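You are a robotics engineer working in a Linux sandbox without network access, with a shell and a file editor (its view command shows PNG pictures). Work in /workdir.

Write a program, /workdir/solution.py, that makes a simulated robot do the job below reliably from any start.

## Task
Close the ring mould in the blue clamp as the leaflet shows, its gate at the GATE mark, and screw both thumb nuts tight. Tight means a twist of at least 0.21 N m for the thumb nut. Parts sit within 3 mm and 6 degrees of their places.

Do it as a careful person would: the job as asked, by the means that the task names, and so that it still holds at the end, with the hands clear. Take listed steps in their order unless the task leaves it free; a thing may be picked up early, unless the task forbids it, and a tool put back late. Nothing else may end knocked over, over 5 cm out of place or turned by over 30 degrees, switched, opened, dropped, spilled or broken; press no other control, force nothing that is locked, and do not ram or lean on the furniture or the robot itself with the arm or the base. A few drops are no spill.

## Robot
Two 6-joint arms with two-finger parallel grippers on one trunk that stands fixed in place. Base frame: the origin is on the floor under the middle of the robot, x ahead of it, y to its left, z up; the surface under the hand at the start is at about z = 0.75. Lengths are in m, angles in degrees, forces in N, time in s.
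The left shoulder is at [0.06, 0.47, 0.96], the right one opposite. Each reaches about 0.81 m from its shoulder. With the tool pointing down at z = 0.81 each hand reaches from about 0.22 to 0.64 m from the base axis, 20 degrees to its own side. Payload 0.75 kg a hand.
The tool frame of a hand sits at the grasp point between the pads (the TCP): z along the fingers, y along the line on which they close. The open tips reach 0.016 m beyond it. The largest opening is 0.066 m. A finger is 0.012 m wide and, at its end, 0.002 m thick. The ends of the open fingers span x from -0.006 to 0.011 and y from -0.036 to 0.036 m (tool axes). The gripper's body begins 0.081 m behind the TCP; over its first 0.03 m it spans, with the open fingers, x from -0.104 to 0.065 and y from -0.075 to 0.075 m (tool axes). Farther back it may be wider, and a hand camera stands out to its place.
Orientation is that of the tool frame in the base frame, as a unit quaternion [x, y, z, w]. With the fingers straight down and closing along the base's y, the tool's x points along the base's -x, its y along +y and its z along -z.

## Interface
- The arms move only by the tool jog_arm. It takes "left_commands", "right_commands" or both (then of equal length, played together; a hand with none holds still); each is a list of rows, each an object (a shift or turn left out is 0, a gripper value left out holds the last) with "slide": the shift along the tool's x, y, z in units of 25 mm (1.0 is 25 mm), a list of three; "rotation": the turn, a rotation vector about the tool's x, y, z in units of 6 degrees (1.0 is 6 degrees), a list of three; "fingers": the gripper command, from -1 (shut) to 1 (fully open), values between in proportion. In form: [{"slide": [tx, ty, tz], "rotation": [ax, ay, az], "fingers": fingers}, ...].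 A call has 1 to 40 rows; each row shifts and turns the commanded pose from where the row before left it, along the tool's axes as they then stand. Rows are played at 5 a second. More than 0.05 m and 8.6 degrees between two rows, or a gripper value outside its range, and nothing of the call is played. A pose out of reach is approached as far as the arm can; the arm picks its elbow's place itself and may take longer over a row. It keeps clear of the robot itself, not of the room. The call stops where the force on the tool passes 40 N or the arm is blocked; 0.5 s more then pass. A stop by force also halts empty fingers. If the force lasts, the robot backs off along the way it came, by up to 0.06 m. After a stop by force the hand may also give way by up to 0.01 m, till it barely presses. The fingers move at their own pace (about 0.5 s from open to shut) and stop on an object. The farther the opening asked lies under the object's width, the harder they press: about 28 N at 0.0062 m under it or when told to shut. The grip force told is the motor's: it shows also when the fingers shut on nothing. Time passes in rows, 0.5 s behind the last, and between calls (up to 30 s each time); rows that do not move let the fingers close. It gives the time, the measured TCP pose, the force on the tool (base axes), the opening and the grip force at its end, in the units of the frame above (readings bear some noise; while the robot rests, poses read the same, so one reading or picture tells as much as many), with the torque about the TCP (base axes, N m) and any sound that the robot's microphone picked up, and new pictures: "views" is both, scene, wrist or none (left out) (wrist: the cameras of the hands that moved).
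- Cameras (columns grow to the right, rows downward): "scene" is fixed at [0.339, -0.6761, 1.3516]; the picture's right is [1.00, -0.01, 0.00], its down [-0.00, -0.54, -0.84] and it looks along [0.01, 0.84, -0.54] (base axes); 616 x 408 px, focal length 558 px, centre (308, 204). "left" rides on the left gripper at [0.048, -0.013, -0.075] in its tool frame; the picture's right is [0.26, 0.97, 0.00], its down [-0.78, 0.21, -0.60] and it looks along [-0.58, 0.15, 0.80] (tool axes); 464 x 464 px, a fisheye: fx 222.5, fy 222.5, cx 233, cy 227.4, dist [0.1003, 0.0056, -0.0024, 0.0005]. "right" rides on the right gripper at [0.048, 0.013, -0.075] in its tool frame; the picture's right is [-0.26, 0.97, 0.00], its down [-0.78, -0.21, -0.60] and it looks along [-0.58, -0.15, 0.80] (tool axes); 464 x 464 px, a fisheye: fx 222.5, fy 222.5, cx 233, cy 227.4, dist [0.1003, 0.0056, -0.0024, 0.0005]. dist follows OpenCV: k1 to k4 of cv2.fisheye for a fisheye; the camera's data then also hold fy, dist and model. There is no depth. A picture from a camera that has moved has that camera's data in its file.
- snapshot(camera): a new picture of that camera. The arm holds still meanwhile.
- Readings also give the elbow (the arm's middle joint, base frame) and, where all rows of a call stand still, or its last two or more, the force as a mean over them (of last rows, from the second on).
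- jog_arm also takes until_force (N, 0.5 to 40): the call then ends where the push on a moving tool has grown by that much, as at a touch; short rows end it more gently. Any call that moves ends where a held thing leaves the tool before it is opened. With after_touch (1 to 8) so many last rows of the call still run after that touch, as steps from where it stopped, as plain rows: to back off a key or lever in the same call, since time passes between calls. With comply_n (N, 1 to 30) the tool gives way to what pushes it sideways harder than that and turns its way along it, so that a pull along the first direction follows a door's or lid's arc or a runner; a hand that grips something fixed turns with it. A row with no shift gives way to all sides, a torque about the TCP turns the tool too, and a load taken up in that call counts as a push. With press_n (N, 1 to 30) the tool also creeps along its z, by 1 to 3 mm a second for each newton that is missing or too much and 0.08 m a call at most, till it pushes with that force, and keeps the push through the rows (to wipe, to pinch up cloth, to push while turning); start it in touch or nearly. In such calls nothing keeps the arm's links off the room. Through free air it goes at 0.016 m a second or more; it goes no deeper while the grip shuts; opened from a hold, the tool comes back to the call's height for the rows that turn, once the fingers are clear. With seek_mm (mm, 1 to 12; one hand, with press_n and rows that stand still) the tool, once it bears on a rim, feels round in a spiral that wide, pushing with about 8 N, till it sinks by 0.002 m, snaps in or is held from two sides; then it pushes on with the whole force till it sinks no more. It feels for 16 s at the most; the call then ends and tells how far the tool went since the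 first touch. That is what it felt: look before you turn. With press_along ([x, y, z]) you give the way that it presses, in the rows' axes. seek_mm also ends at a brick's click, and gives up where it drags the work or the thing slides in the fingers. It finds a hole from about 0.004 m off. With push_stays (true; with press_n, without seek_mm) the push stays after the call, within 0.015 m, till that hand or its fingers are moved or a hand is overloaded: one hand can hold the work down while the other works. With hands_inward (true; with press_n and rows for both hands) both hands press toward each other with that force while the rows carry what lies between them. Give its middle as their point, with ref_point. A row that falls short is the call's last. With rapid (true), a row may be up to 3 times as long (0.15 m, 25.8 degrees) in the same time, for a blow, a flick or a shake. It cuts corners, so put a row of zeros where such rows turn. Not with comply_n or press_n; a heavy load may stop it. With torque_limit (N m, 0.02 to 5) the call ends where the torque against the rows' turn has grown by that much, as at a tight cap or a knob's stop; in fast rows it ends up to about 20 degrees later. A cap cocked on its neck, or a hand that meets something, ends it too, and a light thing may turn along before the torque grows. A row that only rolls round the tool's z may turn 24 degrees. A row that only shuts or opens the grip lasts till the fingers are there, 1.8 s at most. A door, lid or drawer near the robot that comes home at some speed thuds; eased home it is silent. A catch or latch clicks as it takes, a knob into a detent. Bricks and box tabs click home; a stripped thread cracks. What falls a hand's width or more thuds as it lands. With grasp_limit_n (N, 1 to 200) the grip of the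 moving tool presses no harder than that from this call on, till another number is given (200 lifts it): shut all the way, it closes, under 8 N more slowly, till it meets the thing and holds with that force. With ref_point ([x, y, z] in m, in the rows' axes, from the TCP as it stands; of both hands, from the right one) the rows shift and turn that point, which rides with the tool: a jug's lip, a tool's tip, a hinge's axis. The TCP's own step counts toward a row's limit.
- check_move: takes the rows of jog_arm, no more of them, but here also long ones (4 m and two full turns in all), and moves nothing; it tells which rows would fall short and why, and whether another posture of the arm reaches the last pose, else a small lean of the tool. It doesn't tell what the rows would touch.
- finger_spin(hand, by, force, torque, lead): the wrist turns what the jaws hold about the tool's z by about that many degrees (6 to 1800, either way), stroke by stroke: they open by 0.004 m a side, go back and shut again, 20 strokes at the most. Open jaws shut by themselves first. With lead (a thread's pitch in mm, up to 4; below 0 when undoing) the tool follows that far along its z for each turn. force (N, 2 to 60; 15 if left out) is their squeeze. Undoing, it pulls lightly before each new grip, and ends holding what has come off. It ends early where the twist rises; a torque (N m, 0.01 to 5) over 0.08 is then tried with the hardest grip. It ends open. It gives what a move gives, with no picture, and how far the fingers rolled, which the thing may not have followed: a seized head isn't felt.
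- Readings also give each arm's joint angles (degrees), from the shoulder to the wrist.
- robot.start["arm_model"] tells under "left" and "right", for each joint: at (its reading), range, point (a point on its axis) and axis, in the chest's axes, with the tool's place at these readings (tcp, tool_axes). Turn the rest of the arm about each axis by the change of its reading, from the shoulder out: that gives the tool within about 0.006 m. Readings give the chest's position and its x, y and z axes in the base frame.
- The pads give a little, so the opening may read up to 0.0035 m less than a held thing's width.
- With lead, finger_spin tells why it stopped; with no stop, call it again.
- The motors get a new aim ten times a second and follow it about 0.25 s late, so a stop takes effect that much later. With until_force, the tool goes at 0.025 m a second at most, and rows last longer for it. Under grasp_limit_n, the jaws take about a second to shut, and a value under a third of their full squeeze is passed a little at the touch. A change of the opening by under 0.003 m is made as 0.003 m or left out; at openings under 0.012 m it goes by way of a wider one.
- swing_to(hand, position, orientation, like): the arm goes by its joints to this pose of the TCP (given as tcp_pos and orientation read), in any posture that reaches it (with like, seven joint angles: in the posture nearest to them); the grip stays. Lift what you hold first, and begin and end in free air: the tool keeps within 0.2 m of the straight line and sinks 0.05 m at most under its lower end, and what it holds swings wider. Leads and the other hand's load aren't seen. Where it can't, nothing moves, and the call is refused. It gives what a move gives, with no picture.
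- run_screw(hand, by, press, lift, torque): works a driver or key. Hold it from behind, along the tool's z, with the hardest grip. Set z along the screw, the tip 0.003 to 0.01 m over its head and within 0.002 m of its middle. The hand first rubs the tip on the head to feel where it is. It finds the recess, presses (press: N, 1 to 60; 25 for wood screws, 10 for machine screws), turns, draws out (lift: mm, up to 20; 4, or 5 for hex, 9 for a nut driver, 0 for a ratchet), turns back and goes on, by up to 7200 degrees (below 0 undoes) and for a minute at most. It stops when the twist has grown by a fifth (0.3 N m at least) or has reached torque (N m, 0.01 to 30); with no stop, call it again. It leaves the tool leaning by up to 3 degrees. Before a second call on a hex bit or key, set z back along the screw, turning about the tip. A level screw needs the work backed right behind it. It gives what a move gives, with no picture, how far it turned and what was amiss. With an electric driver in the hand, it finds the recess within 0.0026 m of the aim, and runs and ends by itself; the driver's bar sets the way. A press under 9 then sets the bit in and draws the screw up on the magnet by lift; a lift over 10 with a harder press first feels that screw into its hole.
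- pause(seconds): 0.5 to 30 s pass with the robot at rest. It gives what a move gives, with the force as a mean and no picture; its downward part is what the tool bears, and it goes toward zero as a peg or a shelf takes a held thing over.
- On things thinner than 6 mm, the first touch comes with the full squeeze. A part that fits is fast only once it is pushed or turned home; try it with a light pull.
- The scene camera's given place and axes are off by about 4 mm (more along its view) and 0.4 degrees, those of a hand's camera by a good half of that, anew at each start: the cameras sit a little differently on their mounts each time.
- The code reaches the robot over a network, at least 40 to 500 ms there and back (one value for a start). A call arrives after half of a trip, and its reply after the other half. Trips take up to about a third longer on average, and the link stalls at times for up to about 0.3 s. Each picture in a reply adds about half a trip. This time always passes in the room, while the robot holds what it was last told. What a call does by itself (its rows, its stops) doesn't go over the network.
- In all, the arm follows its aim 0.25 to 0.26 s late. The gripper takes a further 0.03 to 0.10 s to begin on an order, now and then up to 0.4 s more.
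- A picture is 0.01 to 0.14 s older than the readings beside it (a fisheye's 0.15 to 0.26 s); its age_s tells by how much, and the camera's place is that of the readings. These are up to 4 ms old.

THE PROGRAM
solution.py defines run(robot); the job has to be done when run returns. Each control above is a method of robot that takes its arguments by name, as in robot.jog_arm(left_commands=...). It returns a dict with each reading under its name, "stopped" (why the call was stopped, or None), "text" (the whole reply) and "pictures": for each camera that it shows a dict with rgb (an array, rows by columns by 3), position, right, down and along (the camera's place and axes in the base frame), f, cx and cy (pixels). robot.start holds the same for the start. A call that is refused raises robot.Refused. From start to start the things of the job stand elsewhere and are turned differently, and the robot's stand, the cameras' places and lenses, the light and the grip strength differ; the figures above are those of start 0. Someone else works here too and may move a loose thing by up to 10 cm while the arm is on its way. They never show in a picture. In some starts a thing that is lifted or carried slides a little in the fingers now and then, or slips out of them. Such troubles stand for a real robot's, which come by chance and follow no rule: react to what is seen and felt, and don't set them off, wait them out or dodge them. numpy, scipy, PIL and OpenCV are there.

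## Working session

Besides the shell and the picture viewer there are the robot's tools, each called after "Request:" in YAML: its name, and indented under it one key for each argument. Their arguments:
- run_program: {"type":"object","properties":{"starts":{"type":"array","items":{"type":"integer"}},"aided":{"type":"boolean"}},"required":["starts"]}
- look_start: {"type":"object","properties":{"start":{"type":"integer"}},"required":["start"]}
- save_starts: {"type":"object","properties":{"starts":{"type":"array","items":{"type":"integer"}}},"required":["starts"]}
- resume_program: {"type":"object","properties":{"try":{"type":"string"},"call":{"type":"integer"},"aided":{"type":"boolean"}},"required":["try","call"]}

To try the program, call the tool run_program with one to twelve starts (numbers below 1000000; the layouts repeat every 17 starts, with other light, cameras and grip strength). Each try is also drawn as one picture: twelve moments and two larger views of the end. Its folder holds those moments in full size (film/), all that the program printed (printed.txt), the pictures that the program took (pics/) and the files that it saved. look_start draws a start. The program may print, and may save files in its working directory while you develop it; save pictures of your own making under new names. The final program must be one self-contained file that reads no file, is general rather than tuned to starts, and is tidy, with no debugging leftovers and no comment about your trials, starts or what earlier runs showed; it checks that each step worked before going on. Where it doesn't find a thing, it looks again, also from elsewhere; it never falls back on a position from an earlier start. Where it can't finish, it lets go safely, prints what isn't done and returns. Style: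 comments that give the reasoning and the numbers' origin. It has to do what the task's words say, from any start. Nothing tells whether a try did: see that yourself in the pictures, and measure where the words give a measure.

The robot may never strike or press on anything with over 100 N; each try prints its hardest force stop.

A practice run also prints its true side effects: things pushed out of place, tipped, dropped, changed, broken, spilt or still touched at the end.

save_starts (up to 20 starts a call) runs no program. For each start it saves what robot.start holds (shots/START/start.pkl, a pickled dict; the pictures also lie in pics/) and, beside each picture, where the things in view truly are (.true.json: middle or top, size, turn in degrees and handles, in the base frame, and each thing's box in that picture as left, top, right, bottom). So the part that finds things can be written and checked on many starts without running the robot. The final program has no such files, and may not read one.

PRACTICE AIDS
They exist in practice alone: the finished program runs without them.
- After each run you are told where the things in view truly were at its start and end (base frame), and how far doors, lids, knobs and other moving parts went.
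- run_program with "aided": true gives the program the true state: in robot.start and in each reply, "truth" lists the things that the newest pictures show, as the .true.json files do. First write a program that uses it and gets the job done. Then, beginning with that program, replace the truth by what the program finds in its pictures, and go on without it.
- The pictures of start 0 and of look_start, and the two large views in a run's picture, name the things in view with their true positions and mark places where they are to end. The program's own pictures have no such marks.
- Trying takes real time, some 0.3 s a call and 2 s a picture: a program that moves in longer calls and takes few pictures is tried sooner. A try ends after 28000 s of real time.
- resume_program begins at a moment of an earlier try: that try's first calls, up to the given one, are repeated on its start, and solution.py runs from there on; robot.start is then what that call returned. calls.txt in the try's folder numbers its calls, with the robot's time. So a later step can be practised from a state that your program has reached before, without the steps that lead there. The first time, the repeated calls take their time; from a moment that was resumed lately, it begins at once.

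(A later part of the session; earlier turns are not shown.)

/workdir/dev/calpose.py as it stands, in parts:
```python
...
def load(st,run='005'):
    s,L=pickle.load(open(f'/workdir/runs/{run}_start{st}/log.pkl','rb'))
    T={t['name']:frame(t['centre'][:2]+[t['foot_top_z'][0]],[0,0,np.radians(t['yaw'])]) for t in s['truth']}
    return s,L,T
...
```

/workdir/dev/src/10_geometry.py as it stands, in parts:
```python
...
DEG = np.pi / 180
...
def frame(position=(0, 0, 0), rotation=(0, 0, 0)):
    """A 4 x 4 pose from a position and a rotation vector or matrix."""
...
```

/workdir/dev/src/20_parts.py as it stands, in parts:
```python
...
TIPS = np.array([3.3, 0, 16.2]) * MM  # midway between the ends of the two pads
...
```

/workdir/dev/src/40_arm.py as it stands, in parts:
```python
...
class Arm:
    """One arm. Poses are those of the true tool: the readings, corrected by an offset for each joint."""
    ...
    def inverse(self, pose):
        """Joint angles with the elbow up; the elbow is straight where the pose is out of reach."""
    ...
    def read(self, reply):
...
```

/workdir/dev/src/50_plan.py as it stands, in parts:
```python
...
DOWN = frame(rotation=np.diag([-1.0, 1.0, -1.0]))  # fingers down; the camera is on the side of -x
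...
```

```bash
cd /workdir; cat dev/src/50_plan.py dev/src/60_job.py
```

```text
# ---------------------------------------------------------------- choosing grasps

DOWN = frame(rotation=np.diag([-1.0, 1.0, -1.0]))  # fingers down; the camera is on the side of -x
BODY_PLANES = ConvexHull(BODY).equations
ROOM_TO_GRASP, ROOM_TO_RELEASE = 12 * MM, 6 * MM  # how much wider than the part the fingers open
LIFT = 0.1  # the highest that a part is carried over the table: 24 mm over the studs


def hand_gaps(tool, opening, obstacles):
    """The gap between the hand and the table, and between the hand and each solid near it."""
    corners = carry(tool, np.vstack([on_finger(np.vstack(FINGER), side, opening) for side in (-1, 1)] + [BODY]))
    gaps = [corners[:, 2].min() - TABLE]
    for part in obstacles:
        if apart(part.pose, tool) < part.radius + 0.17:
            local, to_tool = carry(inv(part.pose), corners), inv(tool) @ part.pose
            for solid, cloud in zip(part.solids, part.clouds):
                gap = np.maximum(solid.outside(local), local[:, 2] - solid.top).min()
                points = carry(to_tool, cloud)
                folded = np.c_[points[:, 0], abs(points[:, 1]) - opening / 2, points[:, 2]]
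                for where, planes in [(points, BODY_PLANES)] + [(folded, planes) for planes in FINGER_PLANES]:
                    gap = min(gap, (where @ planes[:, :3].T + planes[:, 3]).max(1).min())
                gaps.append(gap)
    return np.array(gaps)


def strain(arm, tool, rise):
    """How awkward a pose is for the arm, from which it also has to go up by `rise`; inf if it can't."""
    high = raised(tool, rise)
    if min(arm.reserve(tool), arm.reserve(high)) < 0:
        return np.inf
    joints = arm.joints_for(high)
    return (max(0, 42 * DEG - joints[2]) / (20 * DEG)) ** 2 + 0.1 * (joints[5] / (90 * DEG)) ** 2


def easiest(arm, choices, opening, obstacles, rise):
    """Of (cost, tool pose, anything) choices the cheapest, counting strain and nearness to obstacles."""
    best = (np.inf, None, None)
    rated = [(cost + strain(arm, tool, rise), tool, extra) for cost, tool, extra in choices]
    for cost, tool, extra in sorted(rated, key=lambda choice: choice[0]):
        if cost >= best[0]:
            break
        gaps = hand_gaps(tool, opening, obstacles)
        cost += 3 * np.exp(-gaps / (2 * MM)).sum() if gaps.min() > -0.5 * MM else np.inf
        if cost < best[0]:
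            best = cost, tool, extra
    return best


def likenesses(part, pose):
    return [pose @ turn(Z, 2 * np.pi * k / part.turns) for k in range(part.turns)]


def holds(part, upright):
    """The ways to hold a part, as (cost, pose of the tool in the part).

    Leaning about the line of closing leaves the pads flat on the part, and each 10 degrees
    of it add some 30 mm to the arm's reach.
    """
    if part.round:
        headings, shifts = [0], [0]
    else:
        across = 0 if part.solids[0].high[0] > part.solids[0].high[1] else np.pi / 2
        headings, shifts = across + np.arange(2 // part.turns) * np.pi, (-20, -10, 0, 10, 20)
    if upright:  # on the axis that the wrist rolls about
        yield 0, frame(Z * part.pinch) @ DOWN @ frame(-TIPS * Z)
        return
    for heading, shift, lean in itertools.product(headings, shifts, (-20, -10, 0, 10, 20, 30, 40)):
        corner = (TIP_FRONT - TIPS)[0] * abs(np.sin(lean * DEG))
        tips = frame([shift * MM, 0, part.pinch + corner]) @ turn(Y, -lean * DEG) @ DOWN
        yield (lean / 22) ** 2 + (shift / 15) ** 2, turn(Z, heading) @ tips @ frame(-TIPS)


def ways_to_take(part, pose, hold):
    """Choices for easiest(). A box may be taken a little askew: the closing pads set it square."""
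    tips = frame(carry(hold, TIPS))
    across = hold[:3, 1]
    skews = [(0, 0)] if part.turns != 2 else itertools.product((0, -10, 10, -20, 20), (0, -5, 5, -9, 9))
    for (skew, roll), likeness in itertools.product(skews, likenesses(part, pose)):
        askew = turn(Z, skew * DEG) @ turn(np.cross(across, Z), roll * DEG)
        yield (skew / 8) ** 2 + (roll / 4) ** 2, likeness @ tips @ askew @ inv(tips) @ hold, likeness


def plan_move(arm, part, source, goals, obstacles, upright=False):
    """The cheapest way for one arm to take the part from the pose `source` to one of `goals`."""
    best = SimpleNamespace(cost=np.inf)
    for cost, hold in sorted(holds(part, upright), key=lambda way: way[0]):
        if cost >= best.cost:
            break
        taking, tool, likeness = easiest(arm, ways_to_take(part, source, hold), part.width + ROOM_TO_GRASP, obstacles, 0.05)
        if cost + taking < best.cost:
            putting, _, goal = best_way_to_put(arm, part, hold, goals, obstacles)
            if cost + taking + putting < best.cost:
                best = SimpleNamespace(cost=cost + taking + putting, arm=arm, tool=tool, source=likeness, goal=goal)
    return best


def best_way_to_put(arm, part, hold, goals, obstacles):
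    """The result of easiest() for a part that is held so; its last item is the pose that the part gets."""
    choices = [(0, pose @ hold, pose) for goal in goals for pose in likenesses(part, goal)]
    return easiest(arm, choices, part.width + ROOM_TO_RELEASE, obstacles, TABLE + LIFT - goals[0][2, 3])


def viewpoint(arm, target, distance, roll=0, lean=0, sideways=0):
    """A pose that shows `target` in the upper half of the picture, where no finger is; angles in degrees.

    The outward lean is changed as far as the arm needs.
    """
    outward = turn(Z, np.arctan2(*(target - arm.shoulder)[1::-1]))
    in_tool = arm.mount[:3, 3] * [1, 0, 1] + carry(turn(Y, -6 * DEG), distance * Z)
    for more in sorted(range(-30, 80, 3), key=abs):
        attitude = outward @ turn(X, sideways * DEG) @ turn(Y, -(lean + more) * DEG) @ turn(Z, roll * DEG) @ DOWN
        tool = frame(target) @ attitude @ frame(-in_tool)
        if arm.reserve(tool) > 0 and arm.joints_for(tool)[2] > 30 * DEG:
            return tool
    raise Trouble("a place is too far away to be looked at")


# ---------------------------------------------------------------- the job

RESTING = (3, 3, 0.6, 0.3, 0.3, 4)  # doubt in the pose of a thing that lies flat (mm, degrees)
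SEATED = (0.6, 0.6, 0.5, 0.3, 0.3, 1)  # the same, for a part that sits in the clamp
HELD = (2, 0.4, 2, 1.5, 4, 1)  # in the tool: the pads fix it sideways; along them it can slide and pivot
EASY = 4  # the cost of a move that leans the hand by about 35 degrees
# Offsets (mm, along and across the pads) to try when a part doesn't enter; its chamfer catches within 1.2 mm.
TRIALS = (0, 0), (0, 0), (1.5, 0), (-1.5, 0), (0, 1.3), (0, -1.3), (3, 0), (-3, 0)
FREE = (10, 10, 10, 5, 5, 5)  # the same, seen by a hand that isn't calibrated
# Roll, outward lean and sideways lean (degrees) and opening (mm) for the pictures that calibrate a hand.
STATIONS = (0, -18, 0, 66), (80, 10, 15, 40), (0, 35, 0, 14), (-80, 20, -15, 66), (-140, 0, 10, 26)
FARTHEST = 0.68  # x beyond which neither arm reaches; the leaflet stands there
CLOSE, AFAR = 0.21, 0.34  # from the camera to what it looks at
TOUR = (0.4, 0.2), (0.52, -0.07), (0.53, 0.25), (0.35, -0.08)  # these pictures cover the table as far as the arms reach


class Job:
    def __init__(self, robot):
        self.robot = robot
        self.left, self.right = Arm(robot, "left"), Arm(robot, "right")
        self.parts = make_parts()
        self.everything = [p for entry in vars(self.parts).values() for p in (entry if isinstance(entry, list) else [entry])]

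    def around(self, *but):
        """The things whose places are known."""
        return [part for part in self.everything if part.pose is not None and part not in but]

    # ---- moving about

    def park(self, arm):
        """Back to the arm's own side, clear of the other arm and of the table."""
        self.travel(arm, frame([0.3, 0.75 * arm.shoulder[1], TABLE + 0.2]) @ DOWN)

    def travel(self, arm, tool):
        """Up, across over whatever stands near the way, and down to the pose."""
        other = self.right if arm is self.left else self.left
        if apart(other.tool, tool) < 0.3 and abs(other.tool[1, 3]) < 0.3:
            self.park(other)
        way = [arm.forward(q) for q in np.linspace(arm.joints, arm.joints_for(tool), 12) + arm.offset]
        span = max(0.07, arm.held.radius + 0.03 if arm.held else 0)
        top = TABLE
        for part in self.around(arm.held):
            points = carry(part.pose, np.vstack(part.clouds))
            near = cKDTree([carry(pose, TIPS)[:2] for pose in way]).query(points[:, :2])[0] < span
            top = points[near, 2].max(initial=top)
        lowest = carry(arm.grip, np.vstack(arm.held.clouds)) if arm.held else TIPS[None]
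        up, down = (max(0, top + 22 * MM - carry(pose, lowest)[:, 2].min()) for pose in (arm.tool, tool))
        if up:
            arm.line(self.within_reach(arm, raised(arm.tool, up)))
        arm.swing(self.within_reach(arm, raised(tool, down)))
        if down:
            arm.line(tool)

    @staticmethod
    def within_reach(arm, tool):
        """The pose, drawn toward the shoulder if the arm would be overstretched there."""
        inward = (arm.shoulder - tool[:3, 3]) * [1, 1, 0]
        for share in np.arange(0, 0.2, 0.005):
            if arm.joints_for(frame(share * inward) @ tool)[2] > LOWEST[2]:
                break
        return frame(share * inward) @ tool

    # ---- calibrating

    def calibrate(self, arm, anchor):
        """Find the camera's true mount from the fingers, then the joints' offsets from views of `anchor`."""
        shots = []
        for *angles, opening in STATIONS:
            self.travel(arm, viewpoint(arm, carry(anchor.pose, anchor.height * Z), 0.22, *angles))
            arm.fingers(opening * MM)
            shots.append((arm.look(), arm.joints))
        sights = [(View(view.picture, np.eye(4), arm.mount, view.opening), finger_edges(view.opening)) for view, _ in shots]
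        fingers = fit(sights, np.eye(4), arm.mount, (3, 3, 6, 0.3, 0.3, 0.3), (), (20, 12, 8, 5, 3, 2, 2))
        if fingers.match < 0.5:
            raise Trouble(f"the {arm.side} camera doesn't show its fingers where they should be")
        arm.mount = inv(fingers.pose) @ arm.mount
        sightings = {}
        for second, (number, (view, joints)) in itertools.product((False, True), enumerate(shots)):
            # The second round starts from the first one's result, and so can't slip onto a wrong edge.
            view.tool = arm.forward(joints + arm.offset)
            view.set_mount(arm.mount)
            pose = anchor.pose if second else search(view, anchor, TABLE, anchor.pose[:2, 3], 0.06, yaw_of(anchor.pose))[0][1]
            found = best_fit(view, anchor, [pose], FREE, ())
            if found.match > 0.6 and found.share > 0.5:
                spread = inv(found.information + np.eye(6)) + np.diag(np.repeat([0.15 * MM, 0.05 * DEG], 3) ** 2)
                sightings[number] = joints, inv(view.tool) @ found.pose, inv(np.linalg.cholesky(spread))
                misfit = self.solve_offsets(arm, anchor, sightings.values())
        if len(sightings) < 4 or misfit > 3:
            raise Trouble(f"the {arm.side} hand's views of the {anchor.name} don't agree")
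        arm.calibrated = True
        arm.read(arm.reply)

    @staticmethod
    def solve_offsets(arm, anchor, sightings):
        """The offsets that make all sightings show one flat pose; gives their misfit in standard deviations."""
        def misfits(values):
            pose = frame([*values[6:8], TABLE], Z * values[8])
            gaps = [(weight, inv(pose) @ arm.forward(joints + values[:6]) @ seen) for joints, seen, weight in sightings]
            # The arm's joints are off by about a degree, the wrist's by several.
            prior = values[:6] / (np.array([0.3, 1, 1, 4, 4, 4]) * DEG)
            return np.concatenate([weight @ np.r_[gap[:3, 3], rotvec(gap)] for weight, gap in gaps] + [prior])

        solution = least_squares(misfits, np.r_[arm.offset, anchor.pose[:2, 3], yaw_of(anchor.pose)], loss="soft_l1")
        arm.offset, anchor.pose = solution.x[:6], frame([*solution.x[6:8], TABLE], Z * solution.x[8])
        return np.sqrt(np.mean(solution.fun ** 2))

    def tie_arms(self, part):
        """Turn both arms' frames about their waists until they agree on where the part is."""
        arms, seen = (self.left, self.right), []
        for arm in arms:
            self.travel(arm, viewpoint(arm, part.pose[:3, 3], CLOSE))
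            if not self.confirm(arm.look(), part, 0.05):
                raise Trouble(f"the {arm.side} hand doesn't see the {part.name}")
            seen.append(part.pose)

        def turns(angles):
            return [frame(arm.shoulder) @ turn(Z, angle) @ frame(-arm.shoulder) for arm, angle in zip(arms, angles)]

        angles = least_squares(lambda angles: np.subtract(*(turns(angles) @ np.array(seen)))[:2, 3], [0, 0]).x
        if abs(angles).max() > 5 * DEG:
            raise Trouble(f"the two hands don't agree on the {part.name}")
        for arm, angle in zip(arms, angles):
            arm.offset[0] += angle
            arm.read(arm.reply)
        self.parts.clamp.pose = turns(angles)[0] @ self.parts.clamp.pose
        part.pose = turns(angles)[0] @ seen[0]

    # ---- looking at things

    def survey(self):
        parts = self.parts
        self.park(self.right)
        for arm, anchor in (self.left, parts.clamp), (self.right, parts.board):
            self.find([anchor], arms=[self.left])
            self.calibrate(arm, anchor)
        self.tie_arms(parts.board)
        self.find([parts.core, *parts.nuts, *parts.spacers, *parts.pins, parts.plate], parts.board.pose)
        self.find([parts.pink, parts.yellow])

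    def find(self, missing, near=None, arms=None):
        """Look for things: about the pose `near`, then all over the table, then again from other sides.

        What is made out from afar or in part is only believed after a close look.
        """
        for part in missing:
            part.pose = None
        places = ([] if near is None else [(near[:2, 3], CLOSE)]) + [(xy, AFAR) for xy in TOUR]
        looks = [(*place, roll, True) for roll in (0, 60, -60) for place in places]
        while missing and looks:
            centre, distance, roll, planned = looks.pop(0)
            target = np.r_[centre, TABLE + 0.02]
            arm = min(arms or (self.left, self.right), key=lambda arm: norm(arm.shoulder - target))
            self.travel(arm, viewpoint(arm, target, distance, roll))
            view = arm.look()
            for part in missing:
                seen = self.spot(view, part, centre, 0.7 * distance, RESTING if arm.calibrated else FREE)
                if seen and seen.sure:
                    part.pose, part.floor, part.base = seen.pose, seen.floor, seen.base
                elif seen and planned:
                    looks.insert(0, (seen.pose[:2, 3], CLOSE, roll, False))
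            missing = [part for part in missing if part.pose is None]
        if missing:
            raise Trouble("not found: " + ", ".join(part.name for part in missing))

    def spot(self, view, part, centre, radius, doubt):
        """The best sighting of a part within `radius` of `centre` in a picture, or None."""
        return max(self.sightings(view, part, centre, radius, doubt), key=lambda seen: seen.likeness * seen.score, default=None)

    def sightings(self, view, part, centre, radius, doubt):
        for floor in {round(floor, 3) for base in [None] + self.around() for floor in self.floors(part, base)}:
            for likeness, guess in search(view, part, floor, centre, radius, count=6 if part.round else 3):
                base = self.under(part, guess)
                if (likeness < 0.45 or guess[0, 3] > FARTHEST or self.explained(view, carry(guess, part.height * Z))
                        or all(abs(floor - allowed) > 2 * MM for allowed in self.floors(part, base))):
                    continue
                seen = best_fit(view, part, [guess], doubt, self.around())
                seen.floor, seen.base, seen.likeness = floor, base, likeness
                seen.pose, marked = read_mark(view, part, seen.pose)
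                # Look-alikes of the small parts (lettering, holes, drawings) have a likeness of up to 0.65.
                seen.sure = (marked and likeness > (0.66 if part.round else 0.55) and seen.share > 0.7
                             and norm((view.eye - seen.pose)[:3, 3]) < 1.3 * CLOSE)
                if seen.match > 0.6 and seen.score > 0.45:
                    yield seen

    def explained(self, view, point):
        """Whether a known round thing (a stud, a peg, a twin) is in the line of sight to this point."""
        return any(solid.hides(carry(inv(other.pose), view.eye[:3, 3]), carry(inv(other.pose), point[None]), -3 * MM)[0]
                   for other in self.around() for solid in other.solids if isinstance(solid, Rod))

    def under(self, part, pose):
        """The highest known thing at this place, None for the table."""
        there = [other for other in self.around(part) if other.solids[0].outside(carry(inv(other.pose), pose[:3, 3])) < 0]
        return max(there, key=lambda other: other.floor + other.height, default=None)

    def floors(self, part, base):
        """The heights at which a part that is looked for can stand on `base`."""
        if base is None:
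            return [TABLE, TABLE + REST_HEIGHT] if part is self.parts.plate else [TABLE]
        if base is self.parts.board and part in self.parts.pins:
            return [TABLE + 6 * MM]  # in its holes
        return [base.floor + base.height] if not base.round and part.radius < base.radius else []

    def confirm(self, view, part, radius=0.018, doubt=RESTING):
        """Look for a resting part where it is believed to be, and correct its pose."""
        flat = level(part.pose)
        flat[2, 3] = part.floor
        guesses = [flat]
        if radius:
            guesses.append(search(view, part, part.floor, flat[:2, 3], radius, yaw_of(flat), 1)[0][1])
        best = best_fit(view, part, guesses, doubt, self.around())
        if best.match > 0.6 and best.score > 0.4 and best.share > 0.25:
            self.shift(part, best.pose)
            return True
        return False

    def shift(self, part, pose):
        """Give a part a new pose, and take along what rests on it."""
        for other in self.around():
            if other.base is part:
                self.shift(other, pose @ inv(part.pose) @ other.pose)
        part.pose = pose

    def feel_grip(self, arm, view):
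        """Measure how the held part sits in the fingers."""
        part = arm.held
        # The halves are of rubber and get narrower in the grip.
        squash = np.diag([min(1, (arm.opening + PAD_GIVE) / part.width) if part.turns == 1 else 1, 1, 1, 1])
        found = best_fit(view, part, [part.pose @ squash], HELD, self.around(), arm.tool @ frame(TIPS))
        pose = found.pose @ inv(squash)
        # A pin is so small and mirrors so much that only a plain slide is believed.
        if found.match > 0.6 and (part not in self.parts.pins or apart(pose, part.pose) > 1.5 * MM):
            arm.grip, part.pose = inv(arm.tool) @ pose, pose

    def free_places(self, part):
        """Poses on the bare table between the arms that have room for the part, the handiest first."""
        self.travel(self.left, viewpoint(self.left, np.array([0.33, 0.04, TABLE]), AFAR))
        view = self.left.look()
        cell = 4 * MM
        grid = np.dstack(np.meshgrid(np.arange(0.15, 0.55, cell), np.arange(-0.2, 0.3, cell), TABLE))
        pixels = view.project(grid)
        light, *tints = np.moveaxis(sample(cv2.GaussianBlur(view.tones, (0, 0), 1), pixels), 2, 0)
        bare = (sample(view.free, pixels, cv2.INTER_NEAREST) > 0) & (light > 0.5) & (np.hypot(*tints) < 0.1 * light)
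        for other in self.around(part):
            bare &= other.solids[0].outside(carry(inv(other.pose), grid)) > 0
        taken = cKDTree(grid[~bare])
        places = [frame([x, y, TABLE], Z * yaw) for x in np.arange(0.26, 0.46, 0.015) for y in np.arange(-0.1, 0.2, 0.015)
                  for yaw in ([0] if part.round else np.arange(0, 360 / part.turns, 15) * DEG)]
        rim = np.unique(part.clouds[0] * [1, 1, 0], axis=0)
        places = [pose for pose in places if taken.query(carry(pose, rim))[0].min() > 16 * MM]
        return sorted(places, key=lambda pose: max(norm(arm.shoulder - pose[:3, 3]) for arm in (self.left, self.right)))

    # ---- taking and putting

    def take(self, plan, part):
        arm = plan.arm
        part.pose = plan.source
        hold = inv(part.pose) @ plan.tool
        self.travel(arm, raised(plan.tool, 0.05))
        arm.fingers(part.width + ROOM_TO_GRASP)
        for height, radius in (part.height + 6 * MM, 0.018), (3 * MM, 0.006):
            if not self.confirm(arm.look(), part, radius):
                raise Trouble(f"the {part.name} isn't where it was seen")
            tool = level(part.pose) @ hold
            arm.settle(raised(tool, height), 1.5 * MM, 2.5 * MM)
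        arm.settle(tool, 0.9 * MM, 0.9 * MM)
        arm.relax()
        arm.fingers(0)
        if abs(arm.opening + PAD_GIVE - part.width) > 3 * MM:
            raise Trouble(f"the fingers didn't close on the {part.name}")
        arm.held, arm.grip, part.base = part, squeezed(inv(arm.tool) @ part.pose, part), None
        arm.line(raised(arm.tool, 0.025), step=4 * MM)

    @staticmethod
    def sink(arm, tool):
        """Go straight down, to 3 mm under the pose or until the way is blocked; gives the height left.

        The push stays at 2 N: all fits are loose, and at twice that a part can slide up the pads.
        """
        stalls = 0
        while stalls < 2:
            left = arm.tool[2, 3] - tool[2, 3]
            if left < -2 * MM:
                break
            arm.steer(raised(tool, max(left - 3 * MM, -3 * MM)), -2 * stalls * Z)
            stalls = stalls + 1 if arm.tool[2, 3] - tool[2, 3] > left - 0.8 * MM else 0
        return arm.tool[2, 3] - tool[2, 3]

    @staticmethod
    def shake(arm, reach):
        """Rock a part that hangs on the step at the foot of a stud's thread, under a light push."""
        low, centre = raised(arm.tool, -3 * MM), frame(arm.held.pose[:3, 3])
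        ways = ring(8)[[0, 4, 2, 6, 1, 5, 3, 7]] * reach  # to and fro through the middle, where it drops
        poses = [frame(way) @ centre @ turn(Z, twist * DEG) @ inv(centre) @ low for way in ways for twist in (-1, 1)]
        arm.follow([arm.joints_for(pose) for pose in poses + [low]], 0 * Z)

    def put(self, arm, base, seat, entry):
        """Lower the held part to the pose `seat` on `base`; it may first touch at `entry` above that."""
        part = arm.held
        cost, _, pose = best_way_to_put(arm, part, inv(arm.grip), [base.pose @ seat], self.around(part))
        if cost == np.inf:
            raise Trouble(f"the {part.name} can't be put in as it is held")
        seat = inv(base.pose) @ pose
        self.travel(arm, raised(pose @ inv(arm.grip), entry + 0.022))
        self.aim_at(arm, base, seat, entry + 0.01, 1.5 * MM)
        for ahead, aside in TRIALS:
            trial = frame((inv(base.pose) @ level(arm.tool))[:3, :2] @ [ahead * MM, aside * MM]) @ seat
            self.aim_at(arm, base, trial, entry + 3 * MM, 0.9 * MM)
            left = self.sink(arm, base.pose @ trial @ inv(arm.grip))
            for reach in (3, 4, 5, 6):
                if 3.5 * MM < left < entry - 5 * MM:
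                    self.shake(arm, reach * MM)
                    left = self.sink(arm, base.pose @ trial @ inv(arm.grip))
            if left < 3.5 * MM:
                return left
            arm.line(raised(arm.tool, entry + 6 * MM - left))
        raise Trouble(f"the {part.name} doesn't go in")

    def aim_at(self, arm, base, seat, height, across):
        """Measure the held part and its seat in one picture, and bring it over that."""
        view = arm.look()
        self.feel_grip(arm, view)
        if not self.confirm(view, self.parts.clamp):
            raise Trouble("the clamp isn't where it was seen")
        if base is not self.parts.clamp:
            self.confirm(view, base, 0, SEATED)
        arm.settle(raised(base.pose @ seat @ inv(arm.grip), height), across)

    def let_go(self, arm):
        part = arm.held
        arm.relax()
        arm.held, part.floor = None, part.pose[2, 3]
        arm.fingers(part.width + ROOM_TO_RELEASE)
        arm.line(raised(arm.tool, part.height + 0.015), step=4 * MM)

    def set_down(self, arm, places):
        """Stand the held part on the table, at the easiest of these places."""
        part = arm.held
        cost, tool, pose = best_way_to_put(arm, part, inv(arm.grip), places, self.around(part))
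        if cost == np.inf:
            raise Trouble(f"there is no room to set the {part.name} down")
        self.travel(arm, raised(tool, 0.025))
        self.feel_grip(arm, arm.look())
        tool = pose @ inv(arm.grip)
        arm.settle(raised(tool, 6 * MM), 2 * MM, 2 * MM)
        self.sink(arm, tool)
        self.let_go(arm)
        part.floor = TABLE

    def fetch(self, part, goal):
        """Get the part into the left hand, by way of the table if that makes for easier grasps."""
        obstacles, upright = self.around(part), part in self.parts.nuts
        def last_leg(source):
            return plan_move(self.left, part, source, [goal], obstacles, upright)

        direct = last_leg(part.pose)
        if direct.cost > EASY:
            cost, first = direct.cost - 2, None
            places = self.free_places(part)
            for place in places[:8] + places[8:120:8]:
                second = last_leg(place)
                for arm in (self.right, self.left) if second.cost < cost else ():
                    plan = plan_move(arm, part, part.pose, [place], obstacles)
                    if max(plan.cost, second.cost) < cost:
                        cost, first = max(plan.cost, second.cost), plan
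            if first:
                self.take(first, part)
                self.set_down(first.arm, [first.goal])
                direct = last_leg(part.pose)
        if direct.cost == np.inf:
            raise Trouble(f"there is no way to take the {part.name} to its place")
        self.take(direct, part)


def squeezed(grip, part):
    """The pose of a part in the tool once the pads have centred it and set it square."""
    axis = np.cross(grip[:3, 2], np.cross(Y, grip[:3, 2])) if part.round else grip[:3, abs(grip[1, :2]).argmax()]
    square = frame(rotation=np.cross(axis * np.sign(axis[1]), Y))
    grip = frame(TIPS) @ square @ frame(-TIPS) @ grip
    grip[1, 3] = 0
    return grip
```

```bash
cd /workdir; cat dev/hook.py; echo ------; cat dev/exp.py; echo ------; cat dev/exp_nut.py; echo -----; cat dev/70_steps.draft; echo ----; cat dev/lg.sh dev/re.sh
```

```text
# ================= DEV HOOK
import pickle, time, traceback, sys
np.set_printoptions(precision=2, suppress=True, linewidth=200)
LOGF = open("dev.log", "w")
def say(*a):
    print(f"[{REC.n}]", *a, file=LOGF, flush=True)
class REC:
    n = 0; log = []
class Recorder:
    def __init__(s, robot):
        s.robot = robot; s.start = robot.start; s.Refused = robot.Refused
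    def __getattr__(s, name):
        def call(**k):
            r = getattr(s.robot, name)(**k); REC.n += 1
            slim = dict(r)
            if r.get("pictures"):
                slim["pictures"] = {c: dict(p, rgb=cv2.imencode(".png", p["rgb"])[1]) for c, p in r["pictures"].items()}
            REC.log.append((name, k, slim))
            if r["stopped"] or "out of reach" in r["text"]: say("STOP", name, r["stopped"], "reach" in r["text"])
            return r
        return call
def true_pose(t):
    return frame(t["centre"][:2] + [t["foot_top_z"][0]], Z * t["yaw"] * DEG)
NAMES = {"clamp": "mould clamp", "pink half": "pink mould half", "yellow half": "yellow mould half"}
def truths(reply, part):
    return [t for t in reply.get("truth") or [] if t["name"] == NAMES.get(part.name, part.name)]
def p6(T):
    return np.r_[T[:3, 3] / MM, rotvec(T) / DEG]
def trace(cls, name, show):
    f = getattr(cls, name)
    def g(*a, **k):
        r = f(*a, **k); say(name, *show(r, *a, **k)); return r
    setattr(cls, name, g)
_best = best_fit
FITS = []
def best_fit(view, part, guesses, *a):
    r = _best(view, part, guesses, *a)
    say("  fit", part.name, f"share {r.share:.2f} match {r.match:.2f} score {r.score:.2f}", p6(inv(guesses[0]) @ r.pose))
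    FITS.append((REC.n, part.name, view.eye, r.pose, r.match))
    return r
def _err(arm, tool):
    return np.r_[(tool - arm.tool)[:3, 3] / MM, rotvec(tool @ inv(arm.tool)) / DEG]
trace(Arm, "line", lambda r, arm, tool, step=0, force=None: (arm.side[0], "err", _err(arm, tool), "F", force, "bias", arm.bias / DEG))
trace(Arm, "settle", lambda r, arm, tool, *a, **k: (r, (carry(tool, arm.point()) - carry(arm.tool, arm.point())) / MM))
trace(Arm, "fingers", lambda r, arm, o: (f"{o/MM:.1f} -> {arm.opening/MM:.1f}",))
trace(Job, "sink", lambda r, *a: (f"left {r/MM:.2f}",)); Job.sink = staticmethod(Job.sink)
trace(Job, "calibrate", lambda r, job, arm, anchor: (arm.side, arm.offset / DEG, p6(anchor.pose), arm.mount[:3, 3] / MM))
_so = Job.solve_offsets
def _so2(arm, anchor, s):
    r = _so(arm, anchor, s); say("solve", len(s), f"{r:.2f}", arm.offset / DEG); return r
Job.solve_offsets = staticmethod(_so2)
LOOKS = []
_look = Arm.look
def _look2(arm):
    v = _look(arm); LOOKS.append((REC.n, arm.side, v.tool, arm.mount, v.opening, arm.calibrated, arm.held and arm.held.name, arm.grip)); return v
Arm.look = _look2
def dev_run(robot, body):
    rec = Recorder(robot); t0 = time.process_time()
    try:
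        body(rec)
    except Exception:
        say(traceback.format_exc()); print(traceback.format_exc()[-200:])
    finally:
        pickle.dump((robot.start, REC.log, FITS), open("rec.pkl", "wb")); pickle.dump((getattr(REC, "base", 0), LOOKS), open("looks.pkl", "wb")); say("cpu", time.process_time() - t0)
trace(Job, "spot", lambda r, job, view, part, *a: (part.name, *((r.sure, f"like {r.likeness:.2f} share {r.share:.2f} match {r.match:.2f} score {r.score:.2f}", p6(r.pose)) if r else ("-",))))
def report(job, reply, only=None):
    for part in job.around():
        ts = truths(reply, part)
        if ts and only in (None, part):
            t = min(ts, key=lambda t: norm(np.array(t["centre"][:2]) - part.pose[:2, 3]))
            d = p6(inv(true_pose(t)) @ part.pose); d[:3] = (part.pose - true_pose(t))[:3, 3] / MM
            if part.round: d[5] = 0
            elif part.turns == 2: d[5] = (d[5] + 90) % 180 - 90
            say("vs truth", part.name, d, t["centre"], t["tilt"])
ARMKEYS = "offset calibrated bias grip aim mount shoulder links".split()
def checkpoint(job, tag):
    idx = lambda p: None if p is None else job.everything.index(p)
    st = dict(n=REC.n, start=job.robot.start, arms=[dict({k: getattr(a, k) for k in ARMKEYS}, held=idx(a.held)) for a in (job.left, job.right)],
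              parts=[(p.pose, p.floor, idx(p.base)) for p in job.everything])
    pickle.dump(st, open(f"ck_{tag}.pkl", "wb")); say("checkpoint", tag)
def restore(robot, path):
    st = pickle.load(open(path, "rb")); now = robot.start; robot.start = st["start"]; job = Job(robot); REC.n = REC.base = st["n"]
    at = lambda i: None if i is None else job.everything[i]
    for p, (pose, floor, base) in zip(job.everything, st["parts"]): p.pose, p.floor, p.base = pose, floor, at(base)
    for a, d in zip((job.left, job.right), st["arms"]):
        a.__dict__.update(d); a.held = at(d["held"]); a.read(now)
    return job
_take = Job.take
def _take2(job, plan, part):
    say("take", part.name, plan.arm.side, f"cost {plan.cost:.1f} lean {np.degrees(np.arccos(-plan.tool[2,2])):.0f}", plan.arm.joints_for(plan.tool) / DEG); return _take(job, plan, part)
Job.take = _take2
------
def step(job, part, base, seat, entry):
    L = job.left
    say("=====", part.name)
    for _ in range(3):
        try:
            job.fetch(part, base.pose @ seat); break
        except Trouble as e:
            say("TROUBLE", e); job.find([part], part.pose)
    say("grip", p6(L.grip), L.joints / DEG)
    left = job.put(L, base, seat, entry * MM)
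    say("rel", p6(inv(base.pose) @ part.pose))
    L.look(); report(job, L.reply, part)
    job.let_go(L); part.base = base; v = L.look(); job.confirm(v, part)
    report(job, L.reply, part); report(job, L.reply, base)
import os
def body(robot):
    stage = None
    if RESUME:
        job = restore(robot, f"/workdir/runs/{RESUME[0]}/ck_{RESUME[1]}.pkl"); stage = RESUME[1]
    else:
        job = Job(robot)
    P = job.parts; L, R = job.left, job.right
    def survey():
        job.survey(); report(job, robot.snapshot(camera="scene"))
    def pins():
        P.pins.sort(key=lambda p: -p.pose[1, 3])
        for pin, hole in zip(P.pins, PIN_HOLES):
            step(job, pin, P.pink, frame(np.r_[hole, 7] * MM), 9)
    def spacers():
        for sp, x in zip(P.spacers, STUDS):
            step(job, sp, P.clamp, frame(np.r_[x, 0, 54] * MM), 22)
    def nut():
        nut = P.nuts[0]; seat = frame([-55 * MM, 0, 64 * MM])
        job.fetch(nut, P.clamp.pose @ seat)
        cost, _, pose = best_way_to_put(L, nut, inv(L.grip), [P.clamp.pose @ seat], job.around(nut)); seat = inv(P.clamp.pose) @ pose
        job.travel(L, raised(pose @ inv(L.grip), .034)); job.aim_at(L, P.clamp, seat, .022, 1.5 * MM); job.aim_at(L, P.clamp, seat, .015, .9 * MM)
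        checkpoint(job, "over")
        job.sink(L, P.clamp.pose @ seat @ inv(L.grip), 4); say("grip", p6(L.grip), "rel", p6(inv(P.clamp.pose) @ nut.pose)); L.look(); report(job, L.reply, nut)
    stages = dict(survey=survey, pink=lambda: step(job, P.pink, P.clamp, frame(14 * MM * Z), 8), pins=pins,
                  core=lambda: step(job, P.core, P.pink, frame(np.r_[CORE_HOLE, 7] * MM), 9),
                  yellow=lambda: step(job, P.yellow, P.pink, frame(16 * MM * Z), 11),
                  plate=lambda: step(job, P.plate, P.clamp, frame(46 * MM * Z), 30), spacers=spacers, nut=nut)
    names = list(stages)
    for name in names[names.index(stage) + 1 if stage else 0:]:
        stages[name](); checkpoint(job, name)
def run(robot):
    dev_run(robot, body)
RESUME = ("022_start0", "yellow")
------
def body(robot):
    job = restore(robot, "/workdir/runs/026_start0/ck_spacers.pkl"); P = job.parts; L = job.left
    def tq(): return np.array(L.reply["left_torque"]) @ L.tool[:3, 2]
    def state(tag, nut):
        v = L.look(); ts = truths(L.reply, nut); t = min(ts, key=lambda t: norm(t["centre"][:2] - L.tool[:2, 3])) if ts else {}
        pose = frame(carry(P.clamp.pose, [nut.x * MM, 0, (71.5 - 1.25 * nut.turned / 360) * MM]))
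        f = _best(v, nut, [pose], (2, 2, 3, .3, .3, 4), job.around(*P.nuts)); g = _best(v, P.plate, [P.plate.pose], (2, 2, 3, 2, 2, 2), job.around(*P.nuts))
        say(tag, f"turned {nut.turned:.0f} lag {(L.aim - L.joints)[5] / DEG:.1f} tq {tq():.3f}", L.opening, t.get("centre"), t.get("yaw"), t.get("tilt"), [(x["centre"][2], x["tilt"]) for x in truths(L.reply, P.plate)],
            "seen", carry(inv(g.pose), f.pose[:3, 3]) / MM, f"{f.match:.2f} {g.match:.2f}", L.reply.get("sound"))
    def roll(by, step, **o):
        n = int(abs(by) / step) + 1; q = L.joints[5]
        r = robot.jog_arm(left_commands=[{"rotation": [0, 0, by / n / 6]}] * n, **o); L.read(r); L.aim[5] += by * DEG
        if r["stopped"]: L.aim = L.joints.copy(); say([l for l in r["text"].split("\n") if not l.startswith(("left_", "right_", "chest", "t:"))])
        return (L.joints[5] - q) / DEG
    def over(nut, q6):
        z = 71.5 - 1.25 * nut.turned / 360 + 9
        T = frame(carry(P.clamp.pose, [nut.x * MM, 0, z * MM]), Z * yaw_of(L.tool @ DOWN)) @ DOWN @ frame(-TIPS * Z)
        return T @ turn(Z, q6 * DEG - L.joints_for(T)[5])
    def regrip(nut, q6):
        L.fingers(38 * MM)
        if apart(L.tool, over(nut, q6)) > .02:
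            L.line(raised(L.tool, .025)); job.travel(L, raised(over(nut, q6), .025)); L.line(over(nut, q6))
        else: roll(q6 - L.aim[5] / DEG, 23)
        L.settle(over(nut, q6), 1 * MM, 1 * MM); L.relax(); L.fingers(0)
    for nut, x in zip(P.nuts, (-55, 55)):
        seat = frame([x * MM, 0, 71.5 * MM]); nut.x = x
        job.fetch(nut, P.clamp.pose @ seat)
        cost, _, pose = best_way_to_put(L, nut, inv(L.grip), [P.clamp.pose @ seat], job.around(nut)); seat = inv(P.clamp.pose) @ pose
        job.travel(L, raised(pose @ inv(L.grip), .027)); job.aim_at(L, P.clamp, seat, .015, 1.5 * MM); job.aim_at(L, P.clamp, seat, .008, .9 * MM)
        job.sink(L, P.clamp.pose @ seat @ inv(L.grip)); L.relax(); L.held = None; nut.turned = 0; state("on", nut)
        nut.turned += roll(155 - L.aim[5] / DEG, 23); state("first", nut)
        while nut.turned < 1800:
            regrip(nut, -155); nut.turned += roll(min(310, 1810 - nut.turned), 23); state("run", nut)
        L.fingers(38 * MM); state("open", nut); L.line(raised(L.tool, .025)); state("above", nut)
    checkpoint(job, "down"); pickle.dump([n.turned for n in P.nuts], open("turned.pkl", "wb"))
    for k in range(3):
        for nut in P.nuts:
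            regrip(nut, -100)
            for i in range(10):
                nut.turned += roll(10, 3); say(f"  {nut.turned:.0f} tq {tq():.3f} lag {(L.aim - L.joints)[5] / DEG:.1f}", L.reply.get("sound"))
                if tq() < -0.25 or tq() > 0.2: break
            state("step", nut); L.relax()
def run(robot):
    dev_run(robot, body)
-----

    # ---- the steps

    def draw_near(self):
        """Slide the clamp until an upright hand reaches both studs, as far as there is room for that."""
        arm, clamp = self.left, self.parts.clamp
        for _ in range(5):
            pull = plan_pull(arm, clamp, [part for part in self.around(clamp) if part.floor < TABLE + clamp.height])
            if pull is None:
                return
            cost, tool, _ = easiest(arm, stud_holds(pull), STUD_OPENING, self.around(), 0.055)
            hold = inv(clamp.pose) @ tool
            self.travel(arm, raised(tool, 0.055))
            arm.fingers(STUD_OPENING)
            self.locate_clamp(arm.look())
            tool = clamp.pose @ hold
            arm.settle(raised(tool, 0.05), across=1.5 * MM, height=4 * MM)
            arm.line(tool)
            arm.settle(tool, across=1 * MM, height=2 * MM)
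            arm.fingers(0)
----
#!/bin/bash
# lg.sh [run prefix]: short log
d=$(ls -d /workdir/runs/${1}* | tail -1); grep -v "  fit\|\] line\|\] spot\|settle True\|\] solve\|fingers [1-9]" $d/dev.log | cut -c1-${2:-150}
#!/bin/bash
# replay a run offline with current sources; log in /tmp/rp/dev.log
cd /workdir; python3 -c "
import sys;sys.path.insert(0,'/workdir/dev')
from rp import *
replay('$1',keep=lambda *a:False)"
```

```bash
cd /workdir; ls /tmp/rp; cat dev/an9.py | head -30; cat dev/an8.py | head -30; cat dev/evalplan.py | head -50; python3 - <<'E'
import sys,pickle
sys.path.insert(0,'/workdir')
src=''.join(open(f'/workdir/dev/src/{f}').read() for f in ['10_geometry.py','20_parts.py','30_vision.py','40_arm.py','50_plan.py'])
exec(src)
st=pickle.load(open('shots/0/start.pkl','rb'))
a=Arm(SimpleNamespace(start=st),'left'); print(a.links,a.shoulder)
for z in (.765,.79,.823,.85):
    print(z,[(r,round(a.inverse(frame(a.shoulder*[1,1,0]+[r,0,z])@DOWN@frame(-TIPS*Z))[2]/DEG)) for r in (.54,.56,.57,.58,.59,.595,.6)])
E
```

```text
H.pkl
ck_core.pkl
ck_pink.pkl
ck_pins.pkl
ck_plate.pkl
ck_survey.pkl
ck_yellow.pkl
dev.log
looks.pkl
rec.pkl
from an8 import *
from an8 import _best
from collections import defaultdict
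V=defaultdict(list);H=[]
for run in('020','021','022','026','029'):
  try:
    for n,side,tool,mount,op,held,grip,r,fits in looks(run):
        for f in fits[:1]:
          if not held and f[4]>.7 and f[3][2,3]<.77 and n>60 and norm((tool-f[3])[:3,3])<.09:
            pose=g['level'](f[3]);pose[2,3]=.75 if pose[2,3]<.755 else .762 if pose[2,3]>.759 else .756
            if pose[2,3]>.76 and 'half' in f[1]:continue
            V[f[1]].append((n,View(r['pictures'][side],tool,mount,op),pose))
        if held:H.append((run,n,held,side,tool,mount,op,grip,r))
  except Exception as e:print(run,e)
pickle.dump(H,open('/tmp/rp/H.pkl','wb'))
P=g['make_parts']();Box=g['Box']
def half(w,l,p):return Part('h',[Box(w,l,0,16)],p.lines,p.hue)
C={'pink half':[half(48,73,P.pink),half(48.4,73.4,P.pink),half(48,74,P.pink)],'yellow half':[half(48,73,P.yellow),half(48.4,73.4,P.yellow),half(48,74,P.yellow)],'pressure plate':[P.plate],
 'spacer':[P.spacers[0]],'brass core':[Part('c',[Rod(18,0,20,chamfer=c)],hue='brass',turns=24) for c in(1,.7,1.3)]}
for k,ps in C.items():
    for p in ps:
        R=[_best(v,p,[pose],(3,3,4,.3,.3,4),()) for n,v,pose in V[k]]
        print(k,np.array([(r.pose[2,3]-v[2][2,3])/MM for r,v in zip(R,V[k])]),np.mean([r.score for r in R]).round(3))
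print({t['name']:t['size'] for h in H for t in h[-1]['truth']})
import sys;sys.path.insert(0,'/workdir/dev')
from rp import *
os.chdir('/tmp/rp');g=source('hook.py');g['say']=lambda *a:None;globals().update({k:g[k] for k in 'frame MM DEG Z X Y carry inv norm View Part Rod Rim TIPS TABLE _best p6'.split()})
def looks(run):
    d=rundir(run);start,log,fits=pickle.load(open(d+'/rec.pkl','rb'));base,L=pickle.load(open(d+'/looks.pkl','rb'))
    for n,side,tool,mount,op,cal,held,grip in L:
        yield n,side,tool,mount,op,held,grip,fat(log[n-1-base][2]),[f for f in fits if f[0]==n]
if __name__=='__main__':
  V=[];H=[]
  for run in('026','029'):
    for n,side,tool,mount,op,held,grip,r,fits in looks(run):
        f=[f for f in fits if f[1]=='thumb nut']
        if f and not held and f[0][4]>.7 and f[0][3][2,3]<.78:
            pose=f[0][3].copy();pose[2,3]=.75 if pose[2,3]<.757 else .762;V.append((n,View(r['pictures'][side],tool,mount,op),pose))
        if held=='thumb nut':H.append((n,side,tool,mount,op,grip,r))
  print([t['size'] for t in r['truth'] if 'nut' in t['name']],[v[0] for v in V])
  for d,ch in[(30,.8),(30,.4),(30,0),(30.5,.8),(30.5,.4),(31,.8)]:
    p=Part('n',[Rod(d,6,16,chamfer=ch),Rod(16,0,6)],[Rim(8.6,16)],'brass',24)
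    R=[_best(v,p,[pose],(3,3,4,.3,.3,4),()) for n,v,pose in V]
    print(d,ch,np.array([(r.pose[2,3]-v[2][2,3])/MM for r,v in zip(R,V)]),np.mean([r.score for r in R]).round(3))
  pickle.dump(H,open('/tmp/rp/H.pkl','wb'))
"""planner over all layouts, with true poses"""
import sys,time;sys.path.insert(0,'/workdir/dev');sys.path.insert(0,'/workdir')
from rp import *
from layouts import things
from multiprocessing import Pool
def one(i):
    os.chdir('/tmp/rp');g=source('hook.py');g['say']=lambda *a:None;globals().update({k:g[k] for k in'frame MM Z DEG TABLE carry inv norm plan_move'.split()})
    class R:pass
    R.start=pickle.load(open(f'/workdir/shots/{i}/start.pkl','rb'));job=g['Job'](R);P=job.parts;used=[];t0=time.time()
    for p in job.everything:
        for t in g['truths']({'truth':things(i)},p):
            if t not in used:used.append(t);p.pose=g['true_pose'](t);p.floor=p.pose[2,3];break
    L=job.left;c=P.clamp;studs=carry(c.pose,[[x*MM,0,0] for x in(-55,55)]);far=norm((studs-L.shoulder)[:,:2],axis=1).max();out=[f'{i:2d} far {far:.3f}']
    if far>.57:
        d=(L.shoulder-c.pose[:3,3])*[1,1,0];c.pose=frame(d/norm(d)*(far-.57))@c.pose
    def places(part):
        ps=[frame([x,y,TABLE],Z*yaw) for x in np.arange(0.26,0.46,0.015) for y in np.arange(-0.1,0.2,0.015) for yaw in([0] if part.round else np.arange(0,360/part.turns,15)*DEG)]
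        rim=np.unique(part.clouds[0]*[1,1,0],axis=0)
        ps=[q for q in ps if carry(q,rim)[:,0].min()>.255 and all(o.solids[0].outside(carry(inv(o.pose)@q,rim)).min()>.016 for o in job.around(part))]
        return sorted(ps,key=lambda pose:max(norm(arm.shoulder-pose[:3,3]) for arm in(job.left,job.right)))
    job.free_places=places
    def take(plan,part):
        lean=np.degrees(np.arccos(-plan.tool[2,2]));out.append(f'{plan.arm.side[0]}{plan.cost:.1f}/{lean:.0f}');part.pose=plan.goal
    job.take=take;job.set_down=lambda *a:None
    for part,seat in[(P.pink,(0,0,14)),(P.pins[0],(-14,-25,20)),(P.pins[1],(14,-25,20)),(P.core,(0,12,20)),(P.yellow,(0,0,30)),(P.plate,(0,0,46)),(P.spacers[0],(55,0,54)),(P.spacers[1],(-55,0,54)),(P.nuts[0],(55,0,64)),(P.nuts[1],(-55,0,64))]:
        out.append('|');goal=c.pose@frame(np.array(seat)*MM)
        try:part.pose is None or job.fetch(part,goal)
        except g['Trouble'] as e:out.append('FAIL')
        part.pose=goal
    return ' '.join(out)+f'  {time.time()-t0:.0f}s'
if __name__=='__main__':
    with Pool(2) as pool:
        for r in pool.imap(one,[int(a) for a in sys.argv[1:]] or range(17)):print(r,flush=True)
(np.float64(0.30581814857853024), np.float64(0.3000389974653295), np.float64(0.19975299747438083)) [0.0601 0.4701 0.96  ]
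0.765 [(0.54, 54), (0.56, 45), (0.57, 39), (0.58, 33), (0.59, 26), (0.595, 21), (0.6, 15)]
0.79 [(0.54, 53), (0.56, 44), (0.57, 39), (0.58, 32), (0.59, 25), (0.595, 20), (0.6, 13)]
0.823 [(0.54, 51), (0.56, 42), (0.57, 36), (0.58, 30), (0.59, 21), (0.595, 16), (0.6, 5)]
0.85 [(0.54, 49), (0.56, 40), (0.57, 34), (0.58, 27), (0.59, 17), (0.595, 8), (0.6, 0)]
```

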